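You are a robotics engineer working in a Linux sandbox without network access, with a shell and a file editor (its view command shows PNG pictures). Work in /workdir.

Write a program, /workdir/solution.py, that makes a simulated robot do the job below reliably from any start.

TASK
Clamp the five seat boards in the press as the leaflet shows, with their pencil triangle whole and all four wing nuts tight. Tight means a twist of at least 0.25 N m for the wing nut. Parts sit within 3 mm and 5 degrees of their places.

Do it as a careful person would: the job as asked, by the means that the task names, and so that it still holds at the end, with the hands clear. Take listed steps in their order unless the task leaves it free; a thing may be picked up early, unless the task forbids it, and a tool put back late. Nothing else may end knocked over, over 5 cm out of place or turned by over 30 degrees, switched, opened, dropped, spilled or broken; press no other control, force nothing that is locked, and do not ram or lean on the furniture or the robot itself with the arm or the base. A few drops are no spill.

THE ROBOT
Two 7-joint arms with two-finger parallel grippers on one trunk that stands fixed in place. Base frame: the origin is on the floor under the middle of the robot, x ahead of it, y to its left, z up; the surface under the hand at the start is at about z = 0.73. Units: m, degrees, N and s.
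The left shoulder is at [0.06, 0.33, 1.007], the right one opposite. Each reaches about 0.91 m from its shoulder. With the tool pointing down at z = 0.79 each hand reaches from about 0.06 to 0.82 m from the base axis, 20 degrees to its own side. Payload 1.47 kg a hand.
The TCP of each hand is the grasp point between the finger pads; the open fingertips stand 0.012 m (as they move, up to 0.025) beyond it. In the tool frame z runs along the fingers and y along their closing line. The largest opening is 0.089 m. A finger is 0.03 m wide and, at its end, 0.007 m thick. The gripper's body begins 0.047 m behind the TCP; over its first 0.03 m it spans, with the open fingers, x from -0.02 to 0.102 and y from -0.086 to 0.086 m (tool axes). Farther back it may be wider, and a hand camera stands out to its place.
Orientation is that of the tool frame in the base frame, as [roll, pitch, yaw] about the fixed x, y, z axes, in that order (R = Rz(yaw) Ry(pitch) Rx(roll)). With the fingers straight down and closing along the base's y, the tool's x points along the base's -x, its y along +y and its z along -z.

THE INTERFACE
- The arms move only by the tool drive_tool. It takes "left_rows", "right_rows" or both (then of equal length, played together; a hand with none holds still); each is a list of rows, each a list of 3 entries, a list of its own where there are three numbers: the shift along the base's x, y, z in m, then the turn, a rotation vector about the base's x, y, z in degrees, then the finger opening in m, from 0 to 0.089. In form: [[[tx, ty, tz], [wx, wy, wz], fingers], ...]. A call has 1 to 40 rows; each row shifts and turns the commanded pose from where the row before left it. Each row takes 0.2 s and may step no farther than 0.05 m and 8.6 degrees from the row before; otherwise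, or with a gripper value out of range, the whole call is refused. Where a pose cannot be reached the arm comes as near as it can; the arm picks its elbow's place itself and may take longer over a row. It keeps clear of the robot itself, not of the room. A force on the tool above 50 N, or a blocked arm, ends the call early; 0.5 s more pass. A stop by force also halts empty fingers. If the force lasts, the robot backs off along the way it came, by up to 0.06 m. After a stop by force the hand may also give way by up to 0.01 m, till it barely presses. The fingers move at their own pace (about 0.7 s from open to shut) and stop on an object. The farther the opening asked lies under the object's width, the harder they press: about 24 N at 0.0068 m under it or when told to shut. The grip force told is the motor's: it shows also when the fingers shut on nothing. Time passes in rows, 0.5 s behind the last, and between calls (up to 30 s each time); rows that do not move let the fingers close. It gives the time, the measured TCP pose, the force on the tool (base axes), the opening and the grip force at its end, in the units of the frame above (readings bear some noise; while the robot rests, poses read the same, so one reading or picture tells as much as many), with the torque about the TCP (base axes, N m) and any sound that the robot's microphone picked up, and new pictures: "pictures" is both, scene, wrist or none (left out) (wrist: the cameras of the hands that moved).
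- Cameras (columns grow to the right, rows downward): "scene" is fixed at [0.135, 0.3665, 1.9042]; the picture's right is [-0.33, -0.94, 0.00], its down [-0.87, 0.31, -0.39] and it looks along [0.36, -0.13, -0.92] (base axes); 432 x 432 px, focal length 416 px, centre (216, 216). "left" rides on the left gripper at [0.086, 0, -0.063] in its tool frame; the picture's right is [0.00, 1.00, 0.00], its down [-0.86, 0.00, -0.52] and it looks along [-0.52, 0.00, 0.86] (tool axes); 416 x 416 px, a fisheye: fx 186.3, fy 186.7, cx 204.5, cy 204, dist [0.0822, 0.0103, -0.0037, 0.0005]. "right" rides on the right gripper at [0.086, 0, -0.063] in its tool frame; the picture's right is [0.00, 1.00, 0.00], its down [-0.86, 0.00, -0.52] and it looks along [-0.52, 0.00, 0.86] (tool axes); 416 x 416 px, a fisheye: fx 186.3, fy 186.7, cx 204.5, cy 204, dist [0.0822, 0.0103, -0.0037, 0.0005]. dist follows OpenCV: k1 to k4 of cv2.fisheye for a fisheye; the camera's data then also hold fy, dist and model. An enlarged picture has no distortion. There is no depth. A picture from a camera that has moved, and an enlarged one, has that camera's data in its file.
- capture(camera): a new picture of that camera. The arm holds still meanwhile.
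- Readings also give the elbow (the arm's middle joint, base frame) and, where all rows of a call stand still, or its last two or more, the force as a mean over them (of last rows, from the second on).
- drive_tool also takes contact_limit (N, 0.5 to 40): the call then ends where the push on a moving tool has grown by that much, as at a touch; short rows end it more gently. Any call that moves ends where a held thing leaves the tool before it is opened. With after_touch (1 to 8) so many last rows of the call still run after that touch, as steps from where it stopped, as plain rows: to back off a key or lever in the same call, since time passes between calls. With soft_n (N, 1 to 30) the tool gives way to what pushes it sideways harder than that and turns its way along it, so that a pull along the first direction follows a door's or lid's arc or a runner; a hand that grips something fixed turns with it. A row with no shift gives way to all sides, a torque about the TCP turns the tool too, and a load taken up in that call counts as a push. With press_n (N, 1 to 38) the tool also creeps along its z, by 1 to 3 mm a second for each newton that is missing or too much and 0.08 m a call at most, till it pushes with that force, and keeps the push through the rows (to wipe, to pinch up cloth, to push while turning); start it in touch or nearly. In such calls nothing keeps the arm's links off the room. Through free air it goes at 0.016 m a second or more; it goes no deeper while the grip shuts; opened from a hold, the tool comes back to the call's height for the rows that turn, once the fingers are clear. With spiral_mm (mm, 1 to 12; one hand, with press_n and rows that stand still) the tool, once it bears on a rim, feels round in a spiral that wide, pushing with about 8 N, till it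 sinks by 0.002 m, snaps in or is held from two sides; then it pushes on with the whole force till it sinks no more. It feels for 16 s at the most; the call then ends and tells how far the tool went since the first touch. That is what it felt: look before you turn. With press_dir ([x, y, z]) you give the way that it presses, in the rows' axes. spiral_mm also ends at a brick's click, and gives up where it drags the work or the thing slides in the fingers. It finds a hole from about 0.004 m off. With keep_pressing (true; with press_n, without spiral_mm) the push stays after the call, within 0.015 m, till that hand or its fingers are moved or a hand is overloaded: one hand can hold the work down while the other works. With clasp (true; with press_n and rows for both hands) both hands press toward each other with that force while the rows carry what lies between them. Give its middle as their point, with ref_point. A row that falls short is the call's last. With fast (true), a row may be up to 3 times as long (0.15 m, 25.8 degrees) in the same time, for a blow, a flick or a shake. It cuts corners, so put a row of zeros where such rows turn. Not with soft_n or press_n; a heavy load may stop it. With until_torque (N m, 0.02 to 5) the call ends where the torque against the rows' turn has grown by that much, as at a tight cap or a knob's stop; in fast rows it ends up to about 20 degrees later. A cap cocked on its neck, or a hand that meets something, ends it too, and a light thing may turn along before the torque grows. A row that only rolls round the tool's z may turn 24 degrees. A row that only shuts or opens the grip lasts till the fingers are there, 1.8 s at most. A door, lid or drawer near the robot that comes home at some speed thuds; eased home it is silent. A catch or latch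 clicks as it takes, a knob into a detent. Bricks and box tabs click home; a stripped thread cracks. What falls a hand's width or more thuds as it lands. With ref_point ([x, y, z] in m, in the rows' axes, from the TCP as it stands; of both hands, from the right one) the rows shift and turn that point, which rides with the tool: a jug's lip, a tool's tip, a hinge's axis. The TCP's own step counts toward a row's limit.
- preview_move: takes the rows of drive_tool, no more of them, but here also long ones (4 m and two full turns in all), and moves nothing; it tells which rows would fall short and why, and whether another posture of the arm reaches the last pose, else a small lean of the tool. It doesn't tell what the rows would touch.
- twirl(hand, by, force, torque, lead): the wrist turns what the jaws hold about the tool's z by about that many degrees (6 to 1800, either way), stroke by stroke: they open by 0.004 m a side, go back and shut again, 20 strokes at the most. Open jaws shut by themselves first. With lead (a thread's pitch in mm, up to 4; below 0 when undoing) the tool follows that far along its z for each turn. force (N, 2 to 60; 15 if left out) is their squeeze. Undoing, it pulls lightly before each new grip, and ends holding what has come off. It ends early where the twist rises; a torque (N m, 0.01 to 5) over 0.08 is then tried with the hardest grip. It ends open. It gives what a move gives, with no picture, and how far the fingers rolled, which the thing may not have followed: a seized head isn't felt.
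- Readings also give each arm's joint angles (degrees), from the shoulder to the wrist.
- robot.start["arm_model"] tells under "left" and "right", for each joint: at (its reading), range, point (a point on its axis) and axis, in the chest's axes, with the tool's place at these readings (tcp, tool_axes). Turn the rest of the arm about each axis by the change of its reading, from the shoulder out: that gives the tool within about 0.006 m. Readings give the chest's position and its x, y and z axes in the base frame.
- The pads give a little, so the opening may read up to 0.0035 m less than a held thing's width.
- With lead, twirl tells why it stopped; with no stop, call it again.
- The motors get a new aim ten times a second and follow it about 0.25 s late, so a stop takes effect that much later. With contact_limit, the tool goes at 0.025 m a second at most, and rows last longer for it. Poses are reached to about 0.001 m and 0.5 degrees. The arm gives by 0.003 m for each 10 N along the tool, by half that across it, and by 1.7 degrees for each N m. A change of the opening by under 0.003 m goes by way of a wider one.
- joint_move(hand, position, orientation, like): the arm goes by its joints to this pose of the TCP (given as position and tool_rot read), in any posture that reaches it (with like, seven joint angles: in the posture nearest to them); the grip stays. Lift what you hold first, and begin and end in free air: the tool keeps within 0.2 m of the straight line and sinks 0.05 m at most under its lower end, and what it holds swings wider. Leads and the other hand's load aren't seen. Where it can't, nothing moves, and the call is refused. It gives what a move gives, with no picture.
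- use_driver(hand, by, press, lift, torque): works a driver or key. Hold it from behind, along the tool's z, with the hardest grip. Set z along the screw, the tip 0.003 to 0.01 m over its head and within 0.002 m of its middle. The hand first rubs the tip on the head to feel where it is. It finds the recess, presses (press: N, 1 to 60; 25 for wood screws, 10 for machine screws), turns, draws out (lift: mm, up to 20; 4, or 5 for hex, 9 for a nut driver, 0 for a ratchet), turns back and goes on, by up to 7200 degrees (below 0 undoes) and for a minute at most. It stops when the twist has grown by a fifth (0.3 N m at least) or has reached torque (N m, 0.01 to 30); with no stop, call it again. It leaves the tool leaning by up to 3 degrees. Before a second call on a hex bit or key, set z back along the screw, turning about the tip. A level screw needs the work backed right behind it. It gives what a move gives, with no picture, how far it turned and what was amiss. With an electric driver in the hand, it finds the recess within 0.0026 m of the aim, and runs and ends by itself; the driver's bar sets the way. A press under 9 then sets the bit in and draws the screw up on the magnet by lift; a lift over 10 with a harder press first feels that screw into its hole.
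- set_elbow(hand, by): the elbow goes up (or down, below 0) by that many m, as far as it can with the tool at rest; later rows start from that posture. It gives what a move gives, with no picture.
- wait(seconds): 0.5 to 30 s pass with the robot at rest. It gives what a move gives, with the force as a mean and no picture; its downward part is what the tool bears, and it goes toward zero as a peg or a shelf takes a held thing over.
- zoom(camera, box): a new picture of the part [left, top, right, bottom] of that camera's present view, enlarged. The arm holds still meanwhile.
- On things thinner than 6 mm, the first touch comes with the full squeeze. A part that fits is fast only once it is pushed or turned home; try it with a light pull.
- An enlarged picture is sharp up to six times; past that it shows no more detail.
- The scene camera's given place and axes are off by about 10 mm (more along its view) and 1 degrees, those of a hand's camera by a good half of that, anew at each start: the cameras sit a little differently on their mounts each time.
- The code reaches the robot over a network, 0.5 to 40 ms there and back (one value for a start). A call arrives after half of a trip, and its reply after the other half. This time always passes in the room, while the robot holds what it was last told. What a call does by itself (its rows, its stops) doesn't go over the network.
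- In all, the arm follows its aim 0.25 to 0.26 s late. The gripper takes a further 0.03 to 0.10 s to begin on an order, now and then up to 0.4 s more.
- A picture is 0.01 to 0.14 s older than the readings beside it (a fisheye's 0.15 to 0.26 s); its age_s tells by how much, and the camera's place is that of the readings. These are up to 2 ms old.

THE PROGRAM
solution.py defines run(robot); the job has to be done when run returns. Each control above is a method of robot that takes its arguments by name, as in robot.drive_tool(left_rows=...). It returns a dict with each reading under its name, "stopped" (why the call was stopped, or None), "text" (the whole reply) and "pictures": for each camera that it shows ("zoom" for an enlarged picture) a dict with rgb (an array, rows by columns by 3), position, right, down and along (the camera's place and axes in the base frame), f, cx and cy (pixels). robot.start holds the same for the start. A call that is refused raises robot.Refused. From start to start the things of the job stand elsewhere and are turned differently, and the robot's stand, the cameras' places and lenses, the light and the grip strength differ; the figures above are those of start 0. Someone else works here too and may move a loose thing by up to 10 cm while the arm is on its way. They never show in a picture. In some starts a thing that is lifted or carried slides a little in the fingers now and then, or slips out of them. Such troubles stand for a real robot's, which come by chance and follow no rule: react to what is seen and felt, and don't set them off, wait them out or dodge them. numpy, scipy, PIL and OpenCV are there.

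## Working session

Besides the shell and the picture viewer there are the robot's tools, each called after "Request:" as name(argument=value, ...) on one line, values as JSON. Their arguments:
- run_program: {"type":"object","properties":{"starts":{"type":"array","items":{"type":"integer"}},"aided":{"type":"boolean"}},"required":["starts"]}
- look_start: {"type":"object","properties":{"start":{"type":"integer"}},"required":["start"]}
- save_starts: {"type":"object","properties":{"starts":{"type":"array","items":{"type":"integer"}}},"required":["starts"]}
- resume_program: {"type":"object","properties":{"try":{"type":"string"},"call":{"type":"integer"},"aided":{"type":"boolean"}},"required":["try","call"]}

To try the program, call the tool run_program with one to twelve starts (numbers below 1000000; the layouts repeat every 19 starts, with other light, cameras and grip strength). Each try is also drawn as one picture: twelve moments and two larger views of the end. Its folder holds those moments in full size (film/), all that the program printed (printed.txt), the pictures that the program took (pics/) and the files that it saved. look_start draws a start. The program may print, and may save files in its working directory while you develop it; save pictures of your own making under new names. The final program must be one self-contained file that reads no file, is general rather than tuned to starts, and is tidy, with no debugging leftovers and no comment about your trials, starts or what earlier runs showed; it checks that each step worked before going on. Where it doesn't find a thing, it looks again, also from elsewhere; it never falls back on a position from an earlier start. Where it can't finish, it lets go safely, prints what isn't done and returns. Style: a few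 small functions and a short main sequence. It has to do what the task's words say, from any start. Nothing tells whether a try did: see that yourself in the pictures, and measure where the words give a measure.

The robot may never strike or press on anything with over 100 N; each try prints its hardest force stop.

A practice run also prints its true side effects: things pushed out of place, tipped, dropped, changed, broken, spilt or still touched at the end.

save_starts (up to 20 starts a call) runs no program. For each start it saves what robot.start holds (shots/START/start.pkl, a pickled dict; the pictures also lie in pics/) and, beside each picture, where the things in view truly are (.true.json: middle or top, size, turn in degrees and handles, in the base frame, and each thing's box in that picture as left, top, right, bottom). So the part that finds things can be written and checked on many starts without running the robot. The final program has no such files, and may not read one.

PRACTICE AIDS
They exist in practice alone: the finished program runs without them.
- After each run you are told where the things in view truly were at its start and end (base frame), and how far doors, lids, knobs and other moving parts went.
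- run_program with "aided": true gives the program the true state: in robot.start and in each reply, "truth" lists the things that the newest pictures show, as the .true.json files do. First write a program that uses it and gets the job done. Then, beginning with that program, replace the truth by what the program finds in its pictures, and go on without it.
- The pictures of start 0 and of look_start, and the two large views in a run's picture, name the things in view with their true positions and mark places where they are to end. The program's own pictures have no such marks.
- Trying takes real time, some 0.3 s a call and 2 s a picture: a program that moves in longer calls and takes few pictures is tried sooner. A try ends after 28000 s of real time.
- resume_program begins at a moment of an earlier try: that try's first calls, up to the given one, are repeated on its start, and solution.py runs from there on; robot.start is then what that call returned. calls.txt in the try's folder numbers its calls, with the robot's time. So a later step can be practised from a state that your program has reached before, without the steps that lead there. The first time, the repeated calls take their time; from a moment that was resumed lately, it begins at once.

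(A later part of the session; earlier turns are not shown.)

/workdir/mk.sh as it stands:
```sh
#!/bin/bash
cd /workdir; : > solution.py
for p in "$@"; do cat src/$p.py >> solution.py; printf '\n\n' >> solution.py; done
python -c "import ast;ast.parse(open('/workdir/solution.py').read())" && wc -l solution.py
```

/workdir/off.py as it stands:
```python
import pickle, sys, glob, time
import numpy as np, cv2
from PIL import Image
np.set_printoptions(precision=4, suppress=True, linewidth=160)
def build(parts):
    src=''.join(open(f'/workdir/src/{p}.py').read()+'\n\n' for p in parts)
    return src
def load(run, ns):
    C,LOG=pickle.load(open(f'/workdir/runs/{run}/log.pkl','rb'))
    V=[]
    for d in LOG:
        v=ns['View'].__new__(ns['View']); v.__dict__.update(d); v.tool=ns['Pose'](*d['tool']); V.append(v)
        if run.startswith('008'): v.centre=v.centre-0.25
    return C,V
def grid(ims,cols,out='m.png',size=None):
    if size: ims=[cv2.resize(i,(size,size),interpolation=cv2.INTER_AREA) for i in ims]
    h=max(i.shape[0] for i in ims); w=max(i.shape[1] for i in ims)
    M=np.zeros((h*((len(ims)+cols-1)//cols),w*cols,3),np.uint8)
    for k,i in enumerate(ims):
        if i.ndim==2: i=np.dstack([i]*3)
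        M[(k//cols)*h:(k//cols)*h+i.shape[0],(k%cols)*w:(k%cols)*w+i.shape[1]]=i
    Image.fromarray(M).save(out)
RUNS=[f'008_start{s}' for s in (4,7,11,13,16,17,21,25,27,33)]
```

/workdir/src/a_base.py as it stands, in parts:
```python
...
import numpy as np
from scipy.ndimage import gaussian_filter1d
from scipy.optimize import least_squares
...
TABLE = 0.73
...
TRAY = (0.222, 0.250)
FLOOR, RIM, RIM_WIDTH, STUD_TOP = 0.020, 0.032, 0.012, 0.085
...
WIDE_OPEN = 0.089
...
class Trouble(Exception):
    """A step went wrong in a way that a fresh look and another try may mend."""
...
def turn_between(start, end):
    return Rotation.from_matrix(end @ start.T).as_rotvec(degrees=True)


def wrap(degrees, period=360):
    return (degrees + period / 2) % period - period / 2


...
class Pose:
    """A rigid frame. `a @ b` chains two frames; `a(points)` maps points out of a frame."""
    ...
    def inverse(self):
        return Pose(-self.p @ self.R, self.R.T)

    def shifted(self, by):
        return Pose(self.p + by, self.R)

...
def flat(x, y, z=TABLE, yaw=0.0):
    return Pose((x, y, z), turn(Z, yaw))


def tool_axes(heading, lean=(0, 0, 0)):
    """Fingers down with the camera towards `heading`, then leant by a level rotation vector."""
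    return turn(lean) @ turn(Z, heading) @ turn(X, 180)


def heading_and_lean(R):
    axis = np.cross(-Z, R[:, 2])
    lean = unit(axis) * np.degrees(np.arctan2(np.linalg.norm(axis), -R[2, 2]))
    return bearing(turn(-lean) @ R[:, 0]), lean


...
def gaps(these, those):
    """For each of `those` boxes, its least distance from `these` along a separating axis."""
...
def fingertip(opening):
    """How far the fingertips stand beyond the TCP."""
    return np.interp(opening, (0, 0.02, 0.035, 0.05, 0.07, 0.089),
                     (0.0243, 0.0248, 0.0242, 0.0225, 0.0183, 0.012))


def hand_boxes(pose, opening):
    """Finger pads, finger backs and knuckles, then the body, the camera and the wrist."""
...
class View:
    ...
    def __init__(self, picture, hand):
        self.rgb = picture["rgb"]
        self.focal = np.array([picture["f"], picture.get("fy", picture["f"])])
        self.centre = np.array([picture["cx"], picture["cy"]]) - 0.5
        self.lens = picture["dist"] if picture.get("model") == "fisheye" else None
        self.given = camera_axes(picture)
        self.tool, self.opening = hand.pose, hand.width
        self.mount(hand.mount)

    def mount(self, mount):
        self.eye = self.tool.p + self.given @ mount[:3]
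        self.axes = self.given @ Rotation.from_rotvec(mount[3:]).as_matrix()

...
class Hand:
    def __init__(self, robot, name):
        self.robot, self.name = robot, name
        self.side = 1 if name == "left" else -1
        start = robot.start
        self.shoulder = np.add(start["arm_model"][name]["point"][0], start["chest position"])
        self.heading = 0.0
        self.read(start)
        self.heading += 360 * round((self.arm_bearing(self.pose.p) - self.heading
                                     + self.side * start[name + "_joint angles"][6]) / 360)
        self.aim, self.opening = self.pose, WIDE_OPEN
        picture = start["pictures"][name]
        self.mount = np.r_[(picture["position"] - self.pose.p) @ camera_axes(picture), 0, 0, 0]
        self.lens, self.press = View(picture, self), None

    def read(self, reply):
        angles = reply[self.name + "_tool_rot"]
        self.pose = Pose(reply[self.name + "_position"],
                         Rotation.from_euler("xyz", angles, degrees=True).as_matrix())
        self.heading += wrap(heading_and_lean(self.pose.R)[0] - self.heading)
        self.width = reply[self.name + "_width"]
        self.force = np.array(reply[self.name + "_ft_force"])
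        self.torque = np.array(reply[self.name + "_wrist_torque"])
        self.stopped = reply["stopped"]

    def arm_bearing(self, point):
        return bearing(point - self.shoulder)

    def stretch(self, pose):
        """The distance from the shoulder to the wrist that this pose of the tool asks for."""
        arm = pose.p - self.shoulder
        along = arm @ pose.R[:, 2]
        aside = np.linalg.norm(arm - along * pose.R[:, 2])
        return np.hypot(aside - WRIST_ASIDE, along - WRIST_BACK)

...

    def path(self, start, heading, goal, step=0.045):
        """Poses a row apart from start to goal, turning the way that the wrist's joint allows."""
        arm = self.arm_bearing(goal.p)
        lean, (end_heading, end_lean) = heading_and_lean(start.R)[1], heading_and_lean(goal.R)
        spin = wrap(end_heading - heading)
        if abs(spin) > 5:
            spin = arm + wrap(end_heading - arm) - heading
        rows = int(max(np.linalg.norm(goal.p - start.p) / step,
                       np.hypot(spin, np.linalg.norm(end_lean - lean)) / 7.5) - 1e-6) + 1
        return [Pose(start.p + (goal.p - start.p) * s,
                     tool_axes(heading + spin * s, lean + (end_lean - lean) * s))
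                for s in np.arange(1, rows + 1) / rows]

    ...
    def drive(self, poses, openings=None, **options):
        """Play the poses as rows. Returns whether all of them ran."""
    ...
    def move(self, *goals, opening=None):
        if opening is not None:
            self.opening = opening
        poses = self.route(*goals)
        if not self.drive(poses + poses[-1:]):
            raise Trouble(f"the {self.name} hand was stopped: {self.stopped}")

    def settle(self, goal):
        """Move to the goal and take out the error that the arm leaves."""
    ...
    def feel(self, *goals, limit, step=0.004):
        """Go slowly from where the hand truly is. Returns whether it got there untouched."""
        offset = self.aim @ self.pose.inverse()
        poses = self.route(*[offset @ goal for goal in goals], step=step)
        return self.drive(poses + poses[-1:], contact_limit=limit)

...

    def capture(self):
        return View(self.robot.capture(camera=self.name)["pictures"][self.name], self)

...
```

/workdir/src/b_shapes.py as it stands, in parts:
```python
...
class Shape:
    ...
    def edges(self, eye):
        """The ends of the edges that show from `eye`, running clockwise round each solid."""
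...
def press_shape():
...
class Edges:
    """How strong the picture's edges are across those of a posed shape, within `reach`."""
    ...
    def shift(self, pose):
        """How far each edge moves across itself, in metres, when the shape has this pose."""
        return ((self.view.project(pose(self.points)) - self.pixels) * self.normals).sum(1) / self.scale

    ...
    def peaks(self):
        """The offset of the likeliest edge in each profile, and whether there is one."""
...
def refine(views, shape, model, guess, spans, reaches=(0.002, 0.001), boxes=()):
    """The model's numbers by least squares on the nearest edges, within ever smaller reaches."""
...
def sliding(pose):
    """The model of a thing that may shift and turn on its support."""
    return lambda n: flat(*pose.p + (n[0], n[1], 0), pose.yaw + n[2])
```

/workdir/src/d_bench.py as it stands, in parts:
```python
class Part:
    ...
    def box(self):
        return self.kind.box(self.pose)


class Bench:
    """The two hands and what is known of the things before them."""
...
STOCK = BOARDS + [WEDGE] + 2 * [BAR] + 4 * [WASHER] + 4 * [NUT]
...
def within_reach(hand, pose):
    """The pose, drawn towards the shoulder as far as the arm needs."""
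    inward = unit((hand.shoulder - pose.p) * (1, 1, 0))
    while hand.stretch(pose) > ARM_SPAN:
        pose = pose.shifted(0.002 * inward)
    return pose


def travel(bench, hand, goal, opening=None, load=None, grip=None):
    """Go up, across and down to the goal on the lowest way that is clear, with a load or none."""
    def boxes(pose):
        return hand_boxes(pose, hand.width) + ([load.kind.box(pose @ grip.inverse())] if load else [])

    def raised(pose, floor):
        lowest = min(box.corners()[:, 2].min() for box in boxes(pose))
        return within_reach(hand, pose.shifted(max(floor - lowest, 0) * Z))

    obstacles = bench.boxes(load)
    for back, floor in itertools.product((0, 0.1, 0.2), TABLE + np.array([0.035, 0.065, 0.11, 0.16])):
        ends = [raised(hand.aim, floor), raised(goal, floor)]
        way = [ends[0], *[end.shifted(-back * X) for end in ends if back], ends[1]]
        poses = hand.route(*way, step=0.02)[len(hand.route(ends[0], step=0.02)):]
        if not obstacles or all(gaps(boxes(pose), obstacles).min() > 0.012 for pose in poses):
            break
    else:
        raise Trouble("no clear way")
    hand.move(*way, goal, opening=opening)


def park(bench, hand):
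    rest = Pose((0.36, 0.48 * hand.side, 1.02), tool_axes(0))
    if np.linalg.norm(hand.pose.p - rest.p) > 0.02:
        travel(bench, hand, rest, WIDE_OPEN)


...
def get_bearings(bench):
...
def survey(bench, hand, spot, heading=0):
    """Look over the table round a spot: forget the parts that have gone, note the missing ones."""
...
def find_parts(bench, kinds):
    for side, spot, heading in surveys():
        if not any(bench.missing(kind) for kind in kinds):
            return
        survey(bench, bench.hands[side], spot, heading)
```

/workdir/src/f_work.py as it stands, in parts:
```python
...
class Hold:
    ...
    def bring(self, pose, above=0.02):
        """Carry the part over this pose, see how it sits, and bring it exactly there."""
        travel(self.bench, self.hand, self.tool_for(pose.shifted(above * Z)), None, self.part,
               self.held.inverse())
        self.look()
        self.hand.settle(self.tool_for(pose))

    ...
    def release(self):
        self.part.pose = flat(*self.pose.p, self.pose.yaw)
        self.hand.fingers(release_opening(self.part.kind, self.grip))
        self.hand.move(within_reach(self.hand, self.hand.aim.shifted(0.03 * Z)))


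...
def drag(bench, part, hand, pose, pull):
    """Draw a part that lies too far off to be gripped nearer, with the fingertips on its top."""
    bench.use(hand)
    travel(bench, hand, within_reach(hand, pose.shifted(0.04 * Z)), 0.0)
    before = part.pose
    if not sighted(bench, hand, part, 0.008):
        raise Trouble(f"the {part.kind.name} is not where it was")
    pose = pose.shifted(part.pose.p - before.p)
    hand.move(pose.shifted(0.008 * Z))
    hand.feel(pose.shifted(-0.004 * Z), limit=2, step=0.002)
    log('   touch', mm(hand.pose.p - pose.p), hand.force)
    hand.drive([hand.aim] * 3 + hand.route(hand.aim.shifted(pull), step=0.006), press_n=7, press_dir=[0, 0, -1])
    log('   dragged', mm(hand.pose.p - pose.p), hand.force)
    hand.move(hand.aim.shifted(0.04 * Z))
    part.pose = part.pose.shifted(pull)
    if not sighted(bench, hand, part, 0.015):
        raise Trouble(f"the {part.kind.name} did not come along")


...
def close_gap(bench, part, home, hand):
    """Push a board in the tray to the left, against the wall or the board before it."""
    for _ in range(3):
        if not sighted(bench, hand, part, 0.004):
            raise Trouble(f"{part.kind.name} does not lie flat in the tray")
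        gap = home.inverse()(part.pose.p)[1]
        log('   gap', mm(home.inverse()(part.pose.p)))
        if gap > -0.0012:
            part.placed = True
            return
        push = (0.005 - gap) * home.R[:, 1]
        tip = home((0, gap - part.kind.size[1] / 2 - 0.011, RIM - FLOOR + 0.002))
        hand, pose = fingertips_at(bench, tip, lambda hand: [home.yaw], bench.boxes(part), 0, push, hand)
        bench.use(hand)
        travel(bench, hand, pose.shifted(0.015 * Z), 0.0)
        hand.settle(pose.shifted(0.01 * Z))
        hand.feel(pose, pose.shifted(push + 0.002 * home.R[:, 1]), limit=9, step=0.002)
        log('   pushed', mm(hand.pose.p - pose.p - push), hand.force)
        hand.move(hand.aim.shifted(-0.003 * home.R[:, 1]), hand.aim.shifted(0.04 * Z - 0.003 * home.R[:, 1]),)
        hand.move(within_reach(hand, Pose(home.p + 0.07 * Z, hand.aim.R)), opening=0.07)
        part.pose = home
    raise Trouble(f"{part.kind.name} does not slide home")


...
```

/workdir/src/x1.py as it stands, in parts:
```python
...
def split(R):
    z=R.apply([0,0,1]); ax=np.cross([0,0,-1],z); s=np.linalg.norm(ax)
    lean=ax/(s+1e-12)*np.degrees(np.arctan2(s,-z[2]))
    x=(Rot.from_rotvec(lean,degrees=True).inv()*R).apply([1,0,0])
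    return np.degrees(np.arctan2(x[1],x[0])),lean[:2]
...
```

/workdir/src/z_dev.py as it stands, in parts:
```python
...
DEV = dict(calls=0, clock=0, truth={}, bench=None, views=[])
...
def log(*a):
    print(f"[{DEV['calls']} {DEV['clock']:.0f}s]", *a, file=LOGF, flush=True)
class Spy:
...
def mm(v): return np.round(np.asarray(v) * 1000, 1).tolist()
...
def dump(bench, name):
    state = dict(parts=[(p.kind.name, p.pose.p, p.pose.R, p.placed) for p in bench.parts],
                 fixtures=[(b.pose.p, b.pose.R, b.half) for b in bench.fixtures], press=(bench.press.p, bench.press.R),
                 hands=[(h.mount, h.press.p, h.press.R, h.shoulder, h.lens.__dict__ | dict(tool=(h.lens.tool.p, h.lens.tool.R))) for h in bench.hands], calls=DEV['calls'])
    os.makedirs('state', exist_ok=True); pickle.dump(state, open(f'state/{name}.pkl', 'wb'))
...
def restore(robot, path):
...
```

```bash
cd /workdir && cat > src/x_probe.py <<'EOF'
def run(robot):
    bench = restore(robot, '/workdir/runs/010_start0/state/step1.pkl')
    L, R = bench.hands
    r = robot.wait(seconds=0.5); L.read(r); L.aim = L.pose
    print(mm(L.pose.p), r['left_joint angles'], r['left_elbow'], heading_and_lean(L.pose.R), L.stretch(L.pose))
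    for d in ([0, 0, -0.03], [0, 0, -0.05]):
        print(robot.preview_move(left_rows=[[d, [0, 0, 0], 0.054]])['text'][:600])
    L.drive([L.aim.shifted(-0.03 * Z)] * 3); r = robot.wait(seconds=0.5)
    print(mm(L.pose.p - L.aim.p), r['left_joint angles'], r['left_elbow'], L.stretch(L.aim))
    L.move(L.aim.shifted((-0.1, 0, 0.1)))
    P = L.press
    for name, spot, z in (('table', P((-0.17, 0.2, 0)), 0), ('floor', P((-0.03, -0.05, 0)), FLOOR), ('rim', P((-0.117, -0.05, 0)), RIM), ('stud', P((-0.075, 0.152, 0)), STUD_TOP), ('board', P((0, 0.1, 0)), FLOOR + 0.02), ('ledge', P((0, 0.162, 0)), FLOOR)):
        pose = Pose(spot + (z + fingertip(0)) * Z, tool_axes(90 if name != 'rim' else 0))
        L.move(Pose((L.aim.p[0], L.aim.p[1], 0.9), pose.R), Pose((*pose.p[:2], 0.9), pose.R), pose.shifted(0.02 * Z), opening=0)
        L.settle(pose.shifted(0.008 * Z))
        L.feel(pose.shifted(-0.005 * Z), limit=2, step=0.001)
        z1 = L.pose.p[2]
        L.drive([L.aim] * 10, press_n=3, press_dir=[0, 0, -1])
        print(name, mm([z1 - pose.p[2], L.pose.p[2] - pose.p[2]]), L.force)
EOF
./mk.sh a_base b_shapes c_map d_bench e_plan f_work z_dev x_probe
```

```text
1419 solution.py
```

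Request:
resume_program(try="010_start0", call=178)

```text
start 0: the program ran to its end; ended at 259 s after 48 calls; force stops 0; side effects: none; picture: runs/011_start0/film.png
truly, at the start (base frame, m): seat board middle [0.654, 0.53, 0.74], turned 6.0 degrees; seat board middle [0.807, 0.587, 0.74], turned -3.0 degrees; seat board middle [0.404, 0.156, 0.74], turned -169.0 degrees; seat board middle [0.726, 0.535, 0.74], turned 180.0 degrees; seat board middle [0.467, 0.523, 0.74], turned -125.0 degrees; wedge block middle [0.908, -0.218, 0.753], turned 23.0 degrees; clamping bar middle [0.657, -0.031, 0.743], turned 0.0 degrees; clamping bar middle [0.74, -0.094, 0.743], turned 3.0 degrees; thick washer middle [0.759, -0.163, 0.734], turned 165.0 degrees; thick washer middle [0.454, -0.012, 0.734], turned -164.0 degrees; thick washer middle [0.42, -0.174, 0.734], turned -110.0 degrees; thick washer middle [0.584, -0.332, 0.734], turned -67.0 degrees; wing nut middle [0.333, -0.017, 0.741], turned 95.0 degrees; wing nut middle [0.61, -0.252, 0.741], turned -63.0 degrees; wing nut middle [0.492, -0.127, 0.741], turned 174.0 degrees; wing nut middle [0.398, -0.236, 0.741], turned 53.0 degrees
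truly, at the end (base frame, m): seat board middle [0.645, 0.298, 0.762], turned -90.0 degrees; seat board middle [0.762, 0.574, 0.74], turned 0.0 degrees; seat board middle [0.404, 0.156, 0.74], turned -169.0 degrees; seat board middle [0.42, 0.36, 0.74], turned 30.0 degrees; seat board middle [0.438, 0.592, 0.74], turned -124.0 degrees; wedge block middle [0.908, -0.218, 0.753], turned 23.0 degrees; clamping bar middle [0.657, -0.031, 0.743], turned 0.0 degrees; clamping bar middle [0.74, -0.094, 0.743], turned 3.0 degrees; thick washer middle [0.759, -0.163, 0.734], turned 165.0 degrees; thick washer middle [0.454, -0.012, 0.734], turned -164.0 degrees; thick washer middle [0.42, -0.174, 0.734], turned -110.0 degrees; thick washer middle [0.584, -0.332, 0.734], turned -67.0 degrees; wing nut middle [0.333, -0.017, 0.741], turned 95.0 degrees; wing nut middle [0.61, -0.252, 0.741], turned -63.0 degrees; wing nut middle [0.492, -0.127, 0.741], turned 174.0 degrees; wing nut middle [0.398, -0.236, 0.741], turned 53.0 degrees
[762.6, 555.1, 808.8] [155.5, -71.9, -140.2, 40.3, -63.0, 77.8, 96.2] [0.3393, 0.4217, 1.0604] (np.float64(89.97910890649388), array([23.6   , -0.1029,  0.    ])) 0.6379562797391498
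every row is in reach
every row is in reach
[0.5, 0.6, 0.3] [155.6, -74.7, -140.5, 39.9, -64.1, 75.6, 97.2] [0.3402, 0.4215, 1.0436] 0.6375822583302765
table [0.1, 0.1] [-0.4 -0.3  3.2]
floor [2.1, 2.0] [-0.8  0.7  2.9]
rim [1.9, 1.8] [-0.6  0.5  2.1]
stud [0.4, 0.4] [-0.1 -0.3  2.8]
board [2.1, 2.1] [-0.1  0.4  3.1]
ledge [2.1, 2.0] [-1.8  0.4  4. ]
```

```bash
cd /workdir && ls runs/010_start12/fits | grep -E "si_board" | tr '\n' ' '; python - <<'EOF'
import cv2, glob, numpy as np
fs=[f for f in sorted(glob.glob('runs/010_start12/fits/*si_board*')) if f.split('/')[-1][:4] in ('0130','0305','0335','0164')]
ims=[cv2.imread(f) for f in fs]; w=max(i.shape[1] for i in ims)
cv2.imwrite('m.png',np.vstack([np.pad(i,((0,0),(0,w-i.shape[1]),(0,0))) for i in ims]))
EOF
```

```text
0060_si_board5_0.93.jpg 0061_si_board3_0.97.jpg 0093_si_board4_1.00.jpg 0094_si_board1_1.00.jpg 0095_si_board2_0.77.jpg 0100_si_board5_0.58.jpg 0101_si_board3_0.95.jpg 0122_si_board1_0.85.jpg 0130_si_board1_0.67.jpg 0138_si_board1_0.68.jpg 0153_si_board1_0.87.jpg 0164_si_board1_1.00.jpg 0167_si_board2_0.97.jpg 0174_si_board2_1.00.jpg 0181_si_board2_0.98.jpg 0193_si_board2_1.00.jpg 0197_si_board2_0.79.jpg 0205_si_board2_0.74.jpg 0213_si_board2_0.74.jpg 0228_si_board2_0.76.jpg 0239_si_board2_0.87.jpg 0243_si_board3_0.77.jpg 0251_si_board3_0.79.jpg 0259_si_board3_0.63.jpg 0274_si_board3_1.00.jpg 0285_si_board3_1.00.jpg 0289_si_board4_0.78.jpg 0297_si_board4_0.85.jpg 0305_si_board4_0.57.jpg 0320_si_board4_0.87.jpg 0331_si_board4_1.00.jpg 0335_si_board5_0.64.jpg 0343_si_board5_0.71.jpg 0351_si_board5_0.73.jpg 0366_si_board5_0.79.jpg 0377_si_board5_0.87.jpg 
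```

View /workdir/m.png

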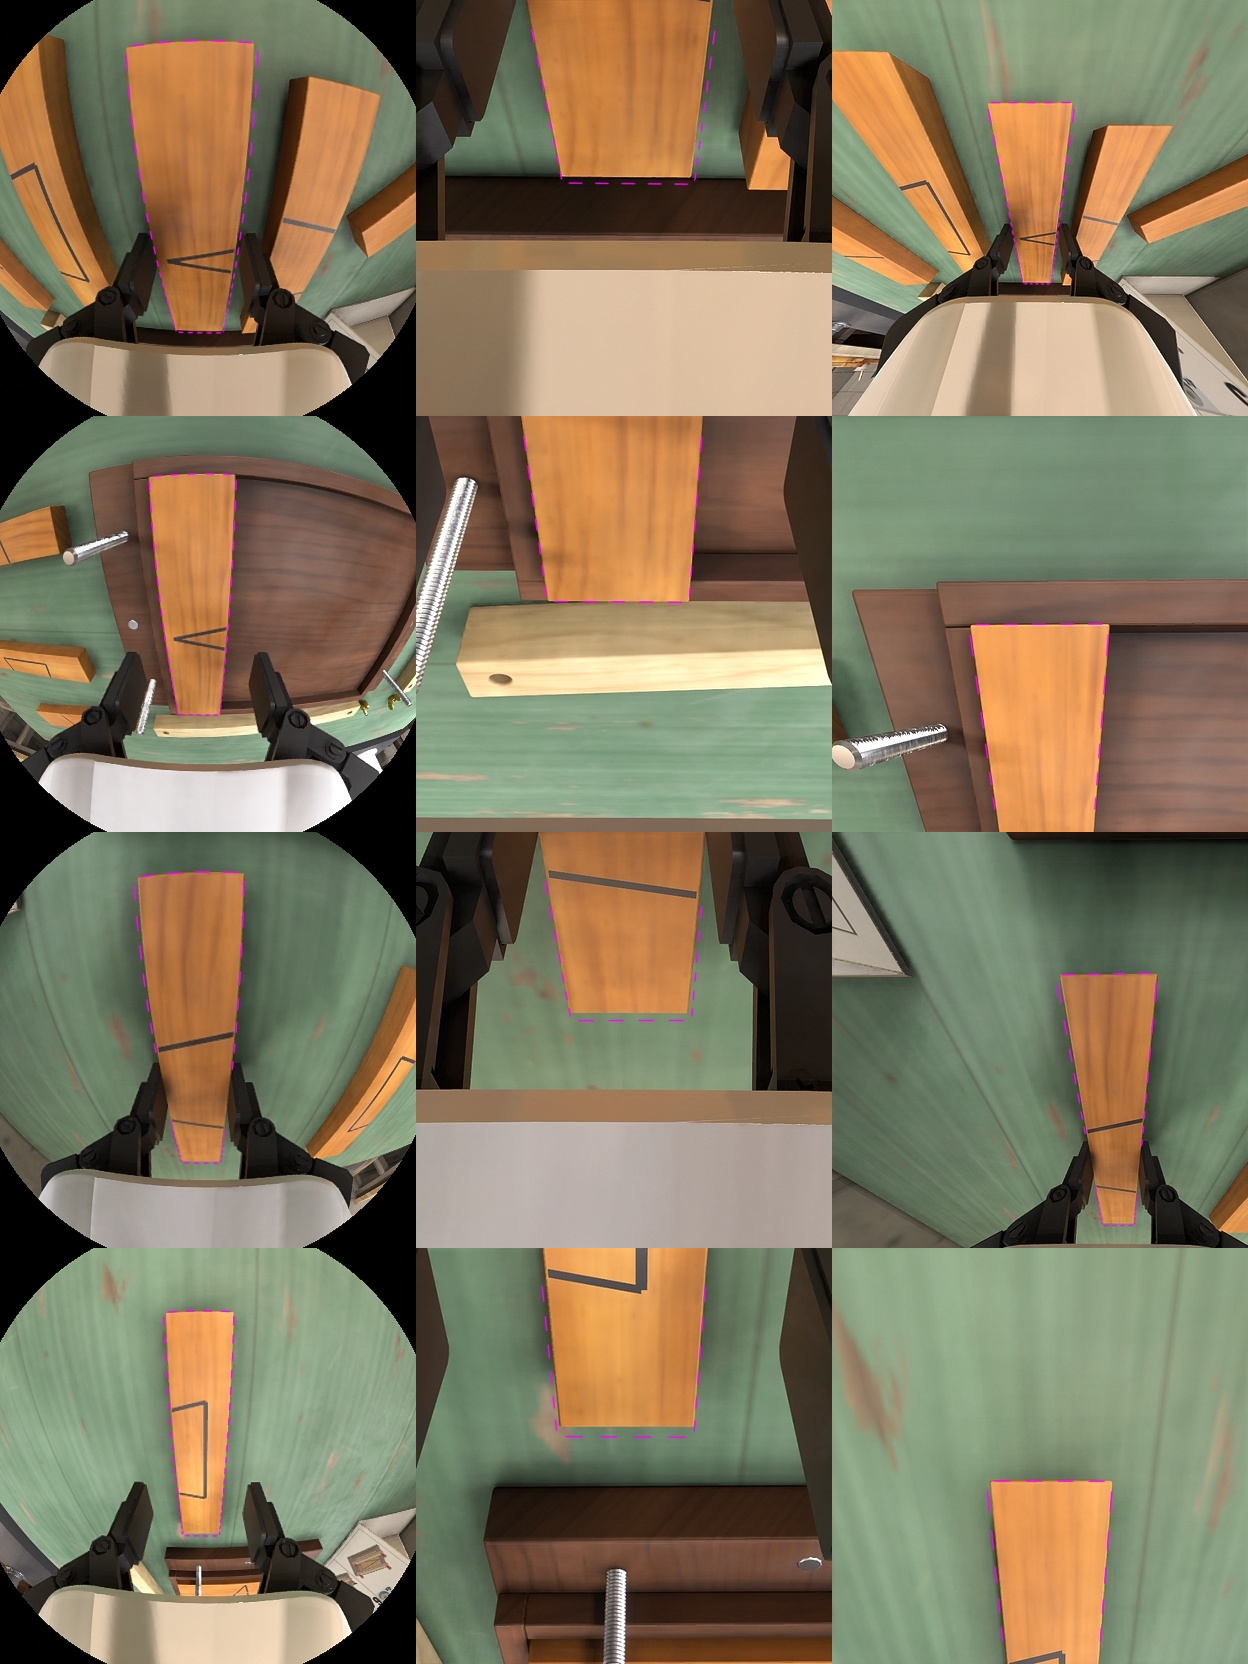

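```bash
cd /workdir && sed -i 's/^FLOOR, RIM, RIM_WIDTH, STUD_TOP = .*/FLOOR, RIM, RIM_WIDTH, STUD_TOP = 0.022, 0.034, 0.012, 0.0855/' src/a_base.py && cat > t_dim.py <<'EOF'
from off import *
exec(build(['a_base','b_shapes','c_map']))
cal=pickle.load(open('cal.pkl','rb'))
def shape_for(d):
    global PLATE,TRAY,FLOOR,RIM,RIM_WIDTH,STUD_TOP,STUDS
    PLATE=(0.246+d[0],0.350+d[1]);TRAY=(0.222+d[2],0.25+d[3]);RIM_WIDTH=0.012+d[4];FLOOR=0.022+d[5];RIM=0.034;STUD_TOP=0.0855+d[6]
    STUDS=[(x,y) for x in (0.075+d[7],-0.075-d[7]) for y in (0.152+d[8],-0.152-d[8])]
    return press_shape()
S0=shape_for(np.zeros(9)); SS=[shape_for(np.eye(9)[k]*1e-5) for k in range(9)]
def allp(S): return np.concatenate([s.edges[:,:2].mean(1) for s in S.solids]+[r[:,:2].mean(1) for r in S.rings])
P0=allp(S0)
from scipy.spatial import cKDTree
J=[]
for S in SS:
    P=allp(S); dd,i=cKDTree(P).query(P0); j=(P[i]-P0)/1e-5; j[dd>5e-5]=0; J.append(j)
J=np.array(J); tree=cKDTree(P0)
for r in RUNS[:5]:
    C,V=load(r,globals())
    for h in ('left','right'):
        vs=[v for v in V if v.hand==h and v.tag in('cal','stud','press')]
        m,p,yaw=cal[r][h]; press=flat(*p,yaw)
        def model(n):
            for v in vs: v.mount(m+n[:6])
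            return sliding(press)(n[6:9])
        spans=np.array([0.006,0.006,0.01]+[0.012]*3+[0.03,0.03,2])
        n=refine(vs,S0,model,np.zeros(9),spans,(0.003,0.002,0.0015,0.001))
        E=[Edges(v,S0,model(n),0.0015) for v in vs]; E=[e for e in E if len(e.points)]
        pk,fd=map(np.concatenate,zip(*[e.peaks() for e in E])); sl=np.concatenate([0.0002+0.4/e.scale for e in E])
        base=[e.points.copy() for e in E]; idx=[tree.query(b)[1] for b in base]
        def res(x):
            pose=model(x[:9]); out=[]
            for e,b,i in zip(E,base,idx):
                e.points=b+np.einsum('k,kij->ij',x[9:],J[:,i]); out.append(e.shift(pose))
            return ((np.concatenate(out)-pk)/sl)[fd]
        x=least_squares(res,np.r_[n,np.zeros(9)],x_scale=np.r_[spans,[0.003]*9],loss='cauchy').x
        print(r,h,(n[:3]*1000).round(1),(x[9:]*1000).round(2))
EOF
python t_dim.py
```

```text
008_start4 left [ 0.6  1.3 -1.3] [ 1.43 -0.57  0.02 -0.04 -0.43 -1.09 -0.44 -0.02  0.1 ]
008_start4 right [ 2.5  1.2 -1.2] [-1.67 -4.84 -3.87 -3.57 -0.47 -1.99 -2.26 -0.71 -1.34]
008_start7 left [ 0.2  0.8 -1.4] [ 0.59 -1.77 -0.71 -0.94 -0.68 -1.93 -1.04 -0.3  -0.58]
008_start7 right [-0.   0.9 -1.1] [ 2.96  1.08  1.73  2.12 -0.48 -0.69  0.49  0.4   0.76]
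008_start11 left [ 0.8  1.  -1.2] [ 0.8  -1.32 -0.65 -1.04 -0.42 -2.   -0.81 -0.18 -0.51]
008_start11 right [ 0.6  2.7 -1.3] [ 0.42 -2.96 -1.31 -1.35 -0.67 -1.18 -1.06 -0.23 -0.94]
008_start13 left [-0.4  0.5 -1.4] [-0.25 -2.5  -0.88 -1.04 -0.64 -1.2  -0.34 -0.46 -1.11]
008_start13 right [-0.2  0.3 -1.4] [ 1.7  -0.95 -0.25 -0.   -0.36 -1.17 -0.59  0.05  0.08]
008_start16 left [ 1.3  0.8 -1.3] [ 3.14  1.49  2.62  2.86 -0.29  0.17  1.02  0.43  1.2 ]
008_start16 right [ 1.9  0.8 -1.2] [ 5.99  5.87  3.67  4.38 -0.22 -2.27 -0.1   1.48  2.7 ]
```

```bash
cd /workdir && python - <<'EOF'
import re
p='src/a_base.py'; s=open(p).read()
s=s.replace("""        self.aim, self.opening = self.pose, WIDE_OPEN
        picture""","""        self.opening = WIDE_OPEN
        picture""")
a=s.index("    def path(self, start, heading"); b=s.index("    def capture(self):")
s=s[:a]+'''    def path(self, start, heading, goal, step):
        """Poses a row apart from start to goal, turning the way that the wrist's joint allows."""
        arm = self.arm_bearing(goal.p)
        lean, (end_heading, end_lean) = heading_and_lean(start.R)[1], heading_and_lean(goal.R)
        spin = wrap(end_heading - heading)
        if abs(spin) > 12:
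            spin = arm + wrap(end_heading - arm) - heading
        swing = np.hypot(spin, np.linalg.norm(end_lean - lean))
        rows = int(max(np.linalg.norm(goal.p - start.p) / step, swing / min(2 + 150 * step, 7.5))) + 1
        return [Pose(start.p + (goal.p - start.p) * s,
                     tool_axes(heading + spin * s, lean + (end_lean - lean) * s))
                for s in np.arange(1, rows + 1) / rows]

    def route(self, *goals, step=0.045):
        poses, heading = [self.pose], self.heading
        for goal in goals:
            for pose in self.path(poses[-1], heading, goal, step):
                heading += wrap(heading_and_lean(pose.R)[0] - heading)
                poses.append(pose)
        return poses[1:]

    def drive(self, poses, **options):
        """Play the poses as rows. Returns whether all of them ran."""
        rows = [[(b.p - a.p).round(6).tolist(), turn_between(a.R, b.R).round(4).tolist(), float(self.opening)]
                for a, b in zip([self.pose] + poses, poses)]
        for first in range(0, len(rows), 40):
            reply = self.robot.drive_tool(**{self.name + "_rows": rows[first:first + 40]}, **options)
            self.read(reply)
            if self.stopped:
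                return False
        return True

    def move(self, *goals, step=0.045):
        poses = self.route(*goals, step=step)
        if not self.drive(poses + poses[-1:]):
            raise Trouble(f"the {self.name} hand was stopped: {self.stopped}")

    def shift(self, by):
        self.move(self.pose.shifted(by), step=0.02)

    def settle(self, goal):
        """Move to the goal and take out the error that the arm leaves."""
        for _ in range(4):
            self.move(goal, step=0.02)
            miss = np.linalg.norm(goal.p - self.pose.p)
            if miss < 0.0003 and np.linalg.norm(turn_between(self.pose.R, goal.R)) < 0.15:
                break
        if miss > 0.002:
            raise Trouble(f"the {self.name} hand falls short of its goal")

    def feel(self, *goals, limit, step=0.004):
        """Go slowly. Returns whether the hand got there untouched."""
        poses = self.route(*goals, step=step)
        return self.drive(poses + poses[-1:], contact_limit=limit)

    def fingers(self, opening):
        self.opening = opening
        self.drive([self.pose] * 2)

'''+s[b:]
s=s.replace("""        self.heading = 0.0
        self.read(start)
        self.heading += 360 * round((self.arm_bearing(self.pose.p) - self.heading
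                                     + self.side * start[name + "_joint angles"][6]) / 360)
""","""        self.read(start)
""")
s=s.replace("""        self.heading += wrap(heading_and_lean(self.pose.R)[0] - self.heading)
        self.width""","""        wrist = self.arm_bearing(self.pose.p) + self.side * reply[self.name + "_joint angles"][6]
        self.heading = wrist + wrap(heading_and_lean(self.pose.R)[0] - wrist)
        self.width""")
open(p,'w').write(s)

p='src/d_bench.py'; s=open(p).read()
a=s.index("def travel("); b=s.index("def park(")
s=s[:a]+'''def travel(bench, hand, goal, opening=None, load=None, held=None):
    """Go up, across and down to the goal. A load is carried slowly and as low as is safe."""
    def raised(pose):
        for lift in np.arange(0, 0.2, 0.01):
            lifted = within_reach(hand, pose.shifted(lift * Z))
            boxes = hand_boxes(lifted, max(hand.width, hand.opening))
            boxes += [load.kind.box(lifted @ held)] if load else []
            if (min(box.corners()[:, 2].min() for box in boxes) > TABLE + (0.028 if load else 0.055)
                    and not (obstacles and gaps(boxes, obstacles).min() < 0.01)):
                return lifted.p[2]
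        return np.inf

    obstacles, step = bench.boxes(load), 0.018 if load else 0.04
    hand.opening = hand.opening if opening is None else opening
    for back in (0, 0.1, 0.2):
        corners = [end.shifted(-back * X) for end in (hand.pose, goal) if back]
        way = [hand.pose] + hand.route(*corners, goal, step=step)
        heights = maximum_filter1d([raised(pose) for pose in way], 3, mode="nearest")
        if np.isfinite(heights).all():
            way = [within_reach(hand, Pose((*pose.p[:2], z), pose.R)) for pose, z in zip(way, heights)]
            return hand.move(*way, goal, step=1.2 * step)
    raise Trouble("no clear way")


'''+s[b:]
open(p,'w').write(s)
p='src/a_base.py'; s=open(p).read()
s=s.replace("import gaussian_filter1d","import gaussian_filter1d, maximum_filter1d"); open(p,'w').write(s)

p='src/f_work.py'; s=open(p).read()
s=s.replace("""None, self.part,
               self.held.inverse())""","None, self.part, self.held)")
s=s.replace("self.hand.aim.shifted","self.hand.pose.shifted")
s=s.replace("hand.drive([hand.aim] * 3 + hand.route(hand.aim.shifted(pull), step=0.006)","hand.drive([hand.pose] * 3 + hand.route(hand.pose.shifted(pull), step=0.006)")
s=s.replace("hand.move(hand.aim.shifted(0.04 * Z))","hand.shift(0.04 * Z)")
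s=s.replace("""        hand.move(hand.aim.shifted(-0.003 * home.R[:, 1]), hand.aim.shifted(0.04 * Z - 0.003 * home.R[:, 1]),)
        hand.move(within_reach(hand, Pose(home.p + 0.07 * Z, hand.aim.R)), opening=0.07)
""","""        hand.shift(-0.003 * home.R[:, 1])
        travel(bench, hand, within_reach(hand, Pose(home.p + 0.07 * Z, hand.pose.R)), 0.07)
""")
s=s.replace("hand.aim","hand.pose")
open(p,'w').write(s)
EOF
grep -n "aim" src/[a-f]*.py
cat > src/x_main.py <<'EOF'
def recover(bench):
    for hand in bench.hands:
        if hand.opening == 0 and hand.width > 0.002:
            raise RuntimeError('still holding')
        hand.fingers(min(hand.width + 0.01, WIDE_OPEN))
        hand.move(within_reach(hand, hand.pose.shifted(0.05 * Z)))
    hand = min(bench.hands, key=lambda h: abs(h.pose.p[1]) + (abs(h.pose.p[0] - 0.36) < 0.02))
    survey(bench, hand, hand.pose.p)
    find_parts(bench, STOCK)


def run(robot):
    bench = Bench(Spy(robot))
    try:
        get_bearings(bench)
        find_parts(bench, STOCK)
        steps = [(lay_board, i) for i in range(5)] + [(set_wedge,)] + [(lay_bar, x) for x in (0.075, -0.075)] + [(lay_washer, s) for s in STUDS]
        for k, (step, *args) in enumerate(steps):
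            dump(bench, f'step{k}'); log('STEP', k, step.__name__)
            for attempt in range(3):
                try:
                    step(bench, *args)
                    break
                except Trouble as e:
                    log('TROUBLE', e, traceback.format_exc().split('\n')[-8:]); print('T', k, str(e)[:70])
                    recover(bench)
            else:
                return
        dump(bench, 'step12')
        print('done', DEV['clock'])
    except Exception as e:
        log(traceback.format_exc()); print('ERR', e)
EOF
./mk.sh a_base b_shapes c_map d_bench e_plan f_work z_dev x_main
```

```text
1422 solution.py
```

Request:
run_program(starts=[0,5,8,12])

```text
start 0: the program ran to its end; ended at 537 s after 570 calls; force stops 0; side effects: none; picture: runs/012_start0/film.png
truly, at the start (base frame, m): seat board middle [0.654, 0.53, 0.74], turned 6.0 degrees; seat board middle [0.807, 0.587, 0.74], turned -3.0 degrees; seat board middle [0.404, 0.156, 0.74], turned -169.0 degrees; seat board middle [0.726, 0.535, 0.74], turned 180.0 degrees; seat board middle [0.467, 0.523, 0.74], turned -125.0 degrees; wedge block middle [0.908, -0.218, 0.753], turned 23.0 degrees; clamping bar middle [0.657, -0.031, 0.743], turned 0.0 degrees; clamping bar middle [0.74, -0.094, 0.743], turned 3.0 degrees; thick washer middle [0.759, -0.163, 0.734], turned 165.0 degrees; thick washer middle [0.454, -0.012, 0.734], turned -164.0 degrees; thick washer middle [0.42, -0.174, 0.734], turned -110.0 degrees; thick washer middle [0.584, -0.332, 0.734], turned -67.0 degrees; wing nut middle [0.333, -0.017, 0.741], turned 95.0 degrees; wing nut middle [0.61, -0.252, 0.741], turned -63.0 degrees; wing nut middle [0.492, -0.127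, 0.741], turned 174.0 degrees; wing nut middle [0.398, -0.236, 0.741], turned 53.0 degrees
truly, at the end (base frame, m): seat board middle [0.659, 0.461, 0.761], turned -13.0 degrees; seat board middle [0.807, 0.587, 0.74], turned -3.0 degrees; seat board middle [0.404, 0.156, 0.74], turned -169.0 degrees; seat board middle [0.726, 0.535, 0.74], turned 180.0 degrees; seat board middle [0.467, 0.523, 0.74], turned -125.0 degrees; wedge block middle [0.908, -0.218, 0.753], turned 23.0 degrees; clamping bar middle [0.657, -0.031, 0.743], turned 0.0 degrees; clamping bar middle [0.74, -0.094, 0.743], turned 3.0 degrees; thick washer middle [0.759, -0.163, 0.734], turned 165.0 degrees; thick washer middle [0.454, -0.012, 0.734], turned -164.0 degrees; thick washer middle [0.42, -0.174, 0.734], turned -110.0 degrees; wing nut middle [0.333, -0.017, 0.741], turned 95.0 degrees; wing nut middle [0.492, -0.127, 0.741], turned 174.0 degrees; wing nut middle [0.398, -0.236, 0.741], turned 53.0 degrees
T 0 the left hand was stopped: stopped in row 14 (left hand): the held thi
T 0 no board 1 is found within reach
T 0 no board 1 is found within reach

start 5: the program ran to its end; ended at 277 s after 280 calls; force stops 0; side effects: none; picture: runs/012_start5/film.png
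truly, at the start (base frame, m): seat board middle [0.618, 0.489, 0.74], turned 173.0 degrees; seat board middle [0.86, 0.516, 0.74], turned -47.0 degrees; seat board middle [0.523, 0.483, 0.74], turned 3.0 degrees; seat board middle [0.71, 0.478, 0.74], turned -173.0 degrees; seat board middle [0.427, 0.338, 0.74], turned 170.0 degrees; wedge block middle [0.888, -0.222, 0.753], turned 34.0 degrees; clamping bar middle [0.719, -0.086, 0.743], turned 4.0 degrees; clamping bar middle [0.657, -0.147, 0.743], turned 0.0 degrees; thick washer middle [0.317, -0.103, 0.734], turned -138.0 degrees; thick washer middle [0.762, -0.228, 0.734], turned -168.0 degrees; thick washer middle [0.383, -0.235, 0.734], turned 143.0 degrees; thick washer middle [0.473, -0.081, 0.734], turned 97.0 degrees; wing nut middle [0.428, 0.151, 0.741], turned -39.0 degrees; wing nut middle [0.476, -0.354, 0.741], turned 178.0 degrees; wing nut middle [0.693, -0.243, 0.741], turned -34.0 degrees; wing nut middle [0.567, -0.224, 0.741], turned 168.0 degrees
truly, at the end (base frame, m): seat board middle [0.644, 0.166, 0.762], turned -90.0 degrees; seat board middle [0.86, 0.516, 0.74], turned -47.0 degrees; seat board middle [0.523, 0.483, 0.74], turned 3.0 degrees; seat board middle [0.71, 0.478, 0.74], turned -173.0 degrees; seat board middle [0.427, 0.338, 0.74], turned 170.0 degrees; wedge block middle [0.888, -0.222, 0.753], turned 34.0 degrees; clamping bar middle [0.719, -0.086, 0.743], turned 4.0 degrees; clamping bar middle [0.657, -0.147, 0.743], turned 0.0 degrees; thick washer middle [0.317, -0.103, 0.734], turned -138.0 degrees; thick washer middle [0.762, -0.228, 0.734], turned -168.0 degrees; thick washer middle [0.383, -0.235, 0.734], turned 143.0 degrees; thick washer middle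 [0.473, -0.081, 0.734], turned 97.0 degrees; wing nut middle [0.428, 0.151, 0.741], turned -39.0 degrees; wing nut middle [0.476, -0.354, 0.741], turned 178.0 degrees; wing nut middle [0.693, -0.243, 0.741], turned -34.0 degrees; wing nut middle [0.567, -0.224, 0.741], turned 168.0 degrees
T 0 board 1 does not lie flat in the tray
T 0 board 1 does not lie flat in the tray
T 0 the board 1 is not where it was

start 8: the program ran to its end; ended at 770 s after 745 calls; force stops 0; side effects: none; picture: runs/012_start8/film.png
truly, at the start (base frame, m): seat board middle [0.735, 0.513, 0.74], turned 3.0 degrees; seat board middle [0.917, 0.45, 0.74], turned -95.0 degrees; seat board middle [0.554, 0.509, 0.74], turned -8.0 degrees; seat board middle [0.655, 0.523, 0.74], turned -172.0 degrees; seat board middle [0.386, 0.41, 0.74], turned -141.0 degrees; wedge block middle [0.797, -0.373, 0.753], turned -87.0 degrees; clamping bar middle [0.63, -0.075, 0.743], turned -1.0 degrees; clamping bar middle [0.695, -0.171, 0.743], turned -4.0 degrees; thick washer middle [0.506, -0.244, 0.734], turned 56.0 degrees; thick washer middle [0.413, -0.058, 0.734], turned -122.0 degrees; thick washer middle [0.424, -0.282, 0.734], turned -126.0 degrees; thick washer middle [0.906, -0.164, 0.734], turned 13.0 degrees; wing nut middle [0.515, 0.08, 0.741], turned 42.0 degrees; wing nut middle [0.766, -0.225, 0.741], turned 172.0 degrees; wing nut middle [0.686, -0.262, 0.741], turned -140.0 degrees; wing nut middle [0.563, -0.38, 0.741], turned -75.0 degrees
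truly, at the end (base frame, m): seat board middle [0.696, 0.248, 0.762], turned -90.0 degrees; seat board middle [0.695, 0.206, 0.762], turned -90.0 degrees; seat board middle [0.696, 0.177, 0.778], turned 90.0 degrees; seat board middle [0.655, 0.523, 0.74], turned -172.0 degrees; seat board middle [0.386, 0.41, 0.74], turned -141.0 degrees; wedge block middle [0.797, -0.373, 0.753], turned -87.0 degrees; clamping bar middle [0.63, -0.075, 0.743], turned -1.0 degrees; clamping bar middle [0.695, -0.171, 0.743], turned -4.0 degrees; thick washer middle [0.506, -0.244, 0.734], turned 56.0 degrees; thick washer middle [0.413, -0.058, 0.734], turned -122.0 degrees; thick washer middle [0.424, -0.282, 0.734], turned -126.0 degrees; thick washer middle [0.906, -0.164, 0.734], turned 13.0 degrees; wing nut middle [0.515, 0.08, 0.741], turned 42.0 degrees; wing nut middle [0.766, -0.225, 0.741], turned 172.0 degrees; wing nut middle [0.686, -0.262, 0.741], turned -140.0 degrees; wing nut middle [0.563, -0.38, 0.741], turned -75.0 degrees
T 0 board 1 does not slide home
T 1 the board 2 has moved
T 2 board 3 does not lie flat in the tray
T 2 no board 3 is found within reach
T 2 no board 3 is found within reach

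start 12: the program ran to its end; ended at 297 s after 300 calls; force stops 0; side effects: none; picture: runs/012_start12/film.png
truly, at the start (base frame, m): seat board middle [0.667, 0.481, 0.74], turned 0.0 degrees; seat board middle [0.871, 0.561, 0.74], turned 131.0 degrees; seat board middle [0.431, 0.468, 0.74], turned 11.0 degrees; seat board middle [0.733, 0.472, 0.74], turned 180.0 degrees; seat board middle [0.577, 0.498, 0.74], turned -1.0 degrees; wedge block middle [0.584, -0.365, 0.753], turned 8.0 degrees; clamping bar middle [0.459, 0.15, 0.743], turned -85.0 degrees; clamping bar middle [0.665, -0.128, 0.743], turned 1.0 degrees; thick washer middle [0.423, -0.392, 0.734], turned 16.0 degrees; thick washer middle [0.653, -0.269, 0.734], turned 161.0 degrees; thick washer middle [0.499, -0.272, 0.734], turned -50.0 degrees; thick washer middle [0.789, -0.065, 0.734], turned 56.0 degrees; wing nut middle [0.306, -0.001, 0.741], turned 41.0 degrees; wing nut middle [0.728, -0.343, 0.741], turned 143.0 degrees; wing nut middle [0.447, -0.153, 0.741], turned -174.0 degrees; wing nut middle [0.451, -0.062, 0.741], turned -150.0 degrees
truly, at the end (base frame, m): seat board middle [0.645, 0.248, 0.762], turned -90.0 degrees; seat board middle [0.644, 0.213, 0.77], turned -98.0 degrees; seat board middle [0.431, 0.468, 0.74], turned 11.0 degrees; seat board middle [0.733, 0.472, 0.74], turned 180.0 degrees; seat board middle [0.577, 0.498, 0.74], turned -1.0 degrees; wedge block middle [0.584, -0.365, 0.753], turned 8.0 degrees; clamping bar middle [0.459, 0.15, 0.743], turned -85.0 degrees; clamping bar middle [0.665, -0.128, 0.743], turned 1.0 degrees; thick washer middle [0.423, -0.392, 0.734], turned 16.0 degrees; thick washer middle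 [0.653, -0.269, 0.734], turned 161.0 degrees; thick washer middle [0.499, -0.272, 0.734], turned -50.0 degrees; thick washer middle [0.789, -0.065, 0.734], turned 56.0 degrees; wing nut middle [0.306, -0.001, 0.741], turned 41.0 degrees; wing nut middle [0.728, -0.343, 0.741], turned 143.0 degrees; wing nut middle [0.447, -0.153, 0.741], turned -174.0 degrees; wing nut middle [0.451, -0.062, 0.741], turned -150.0 degrees
T 1 board 2 does not lie flat in the tray
T 1 the board 2 has moved
T 1 the board 2 has moved
```

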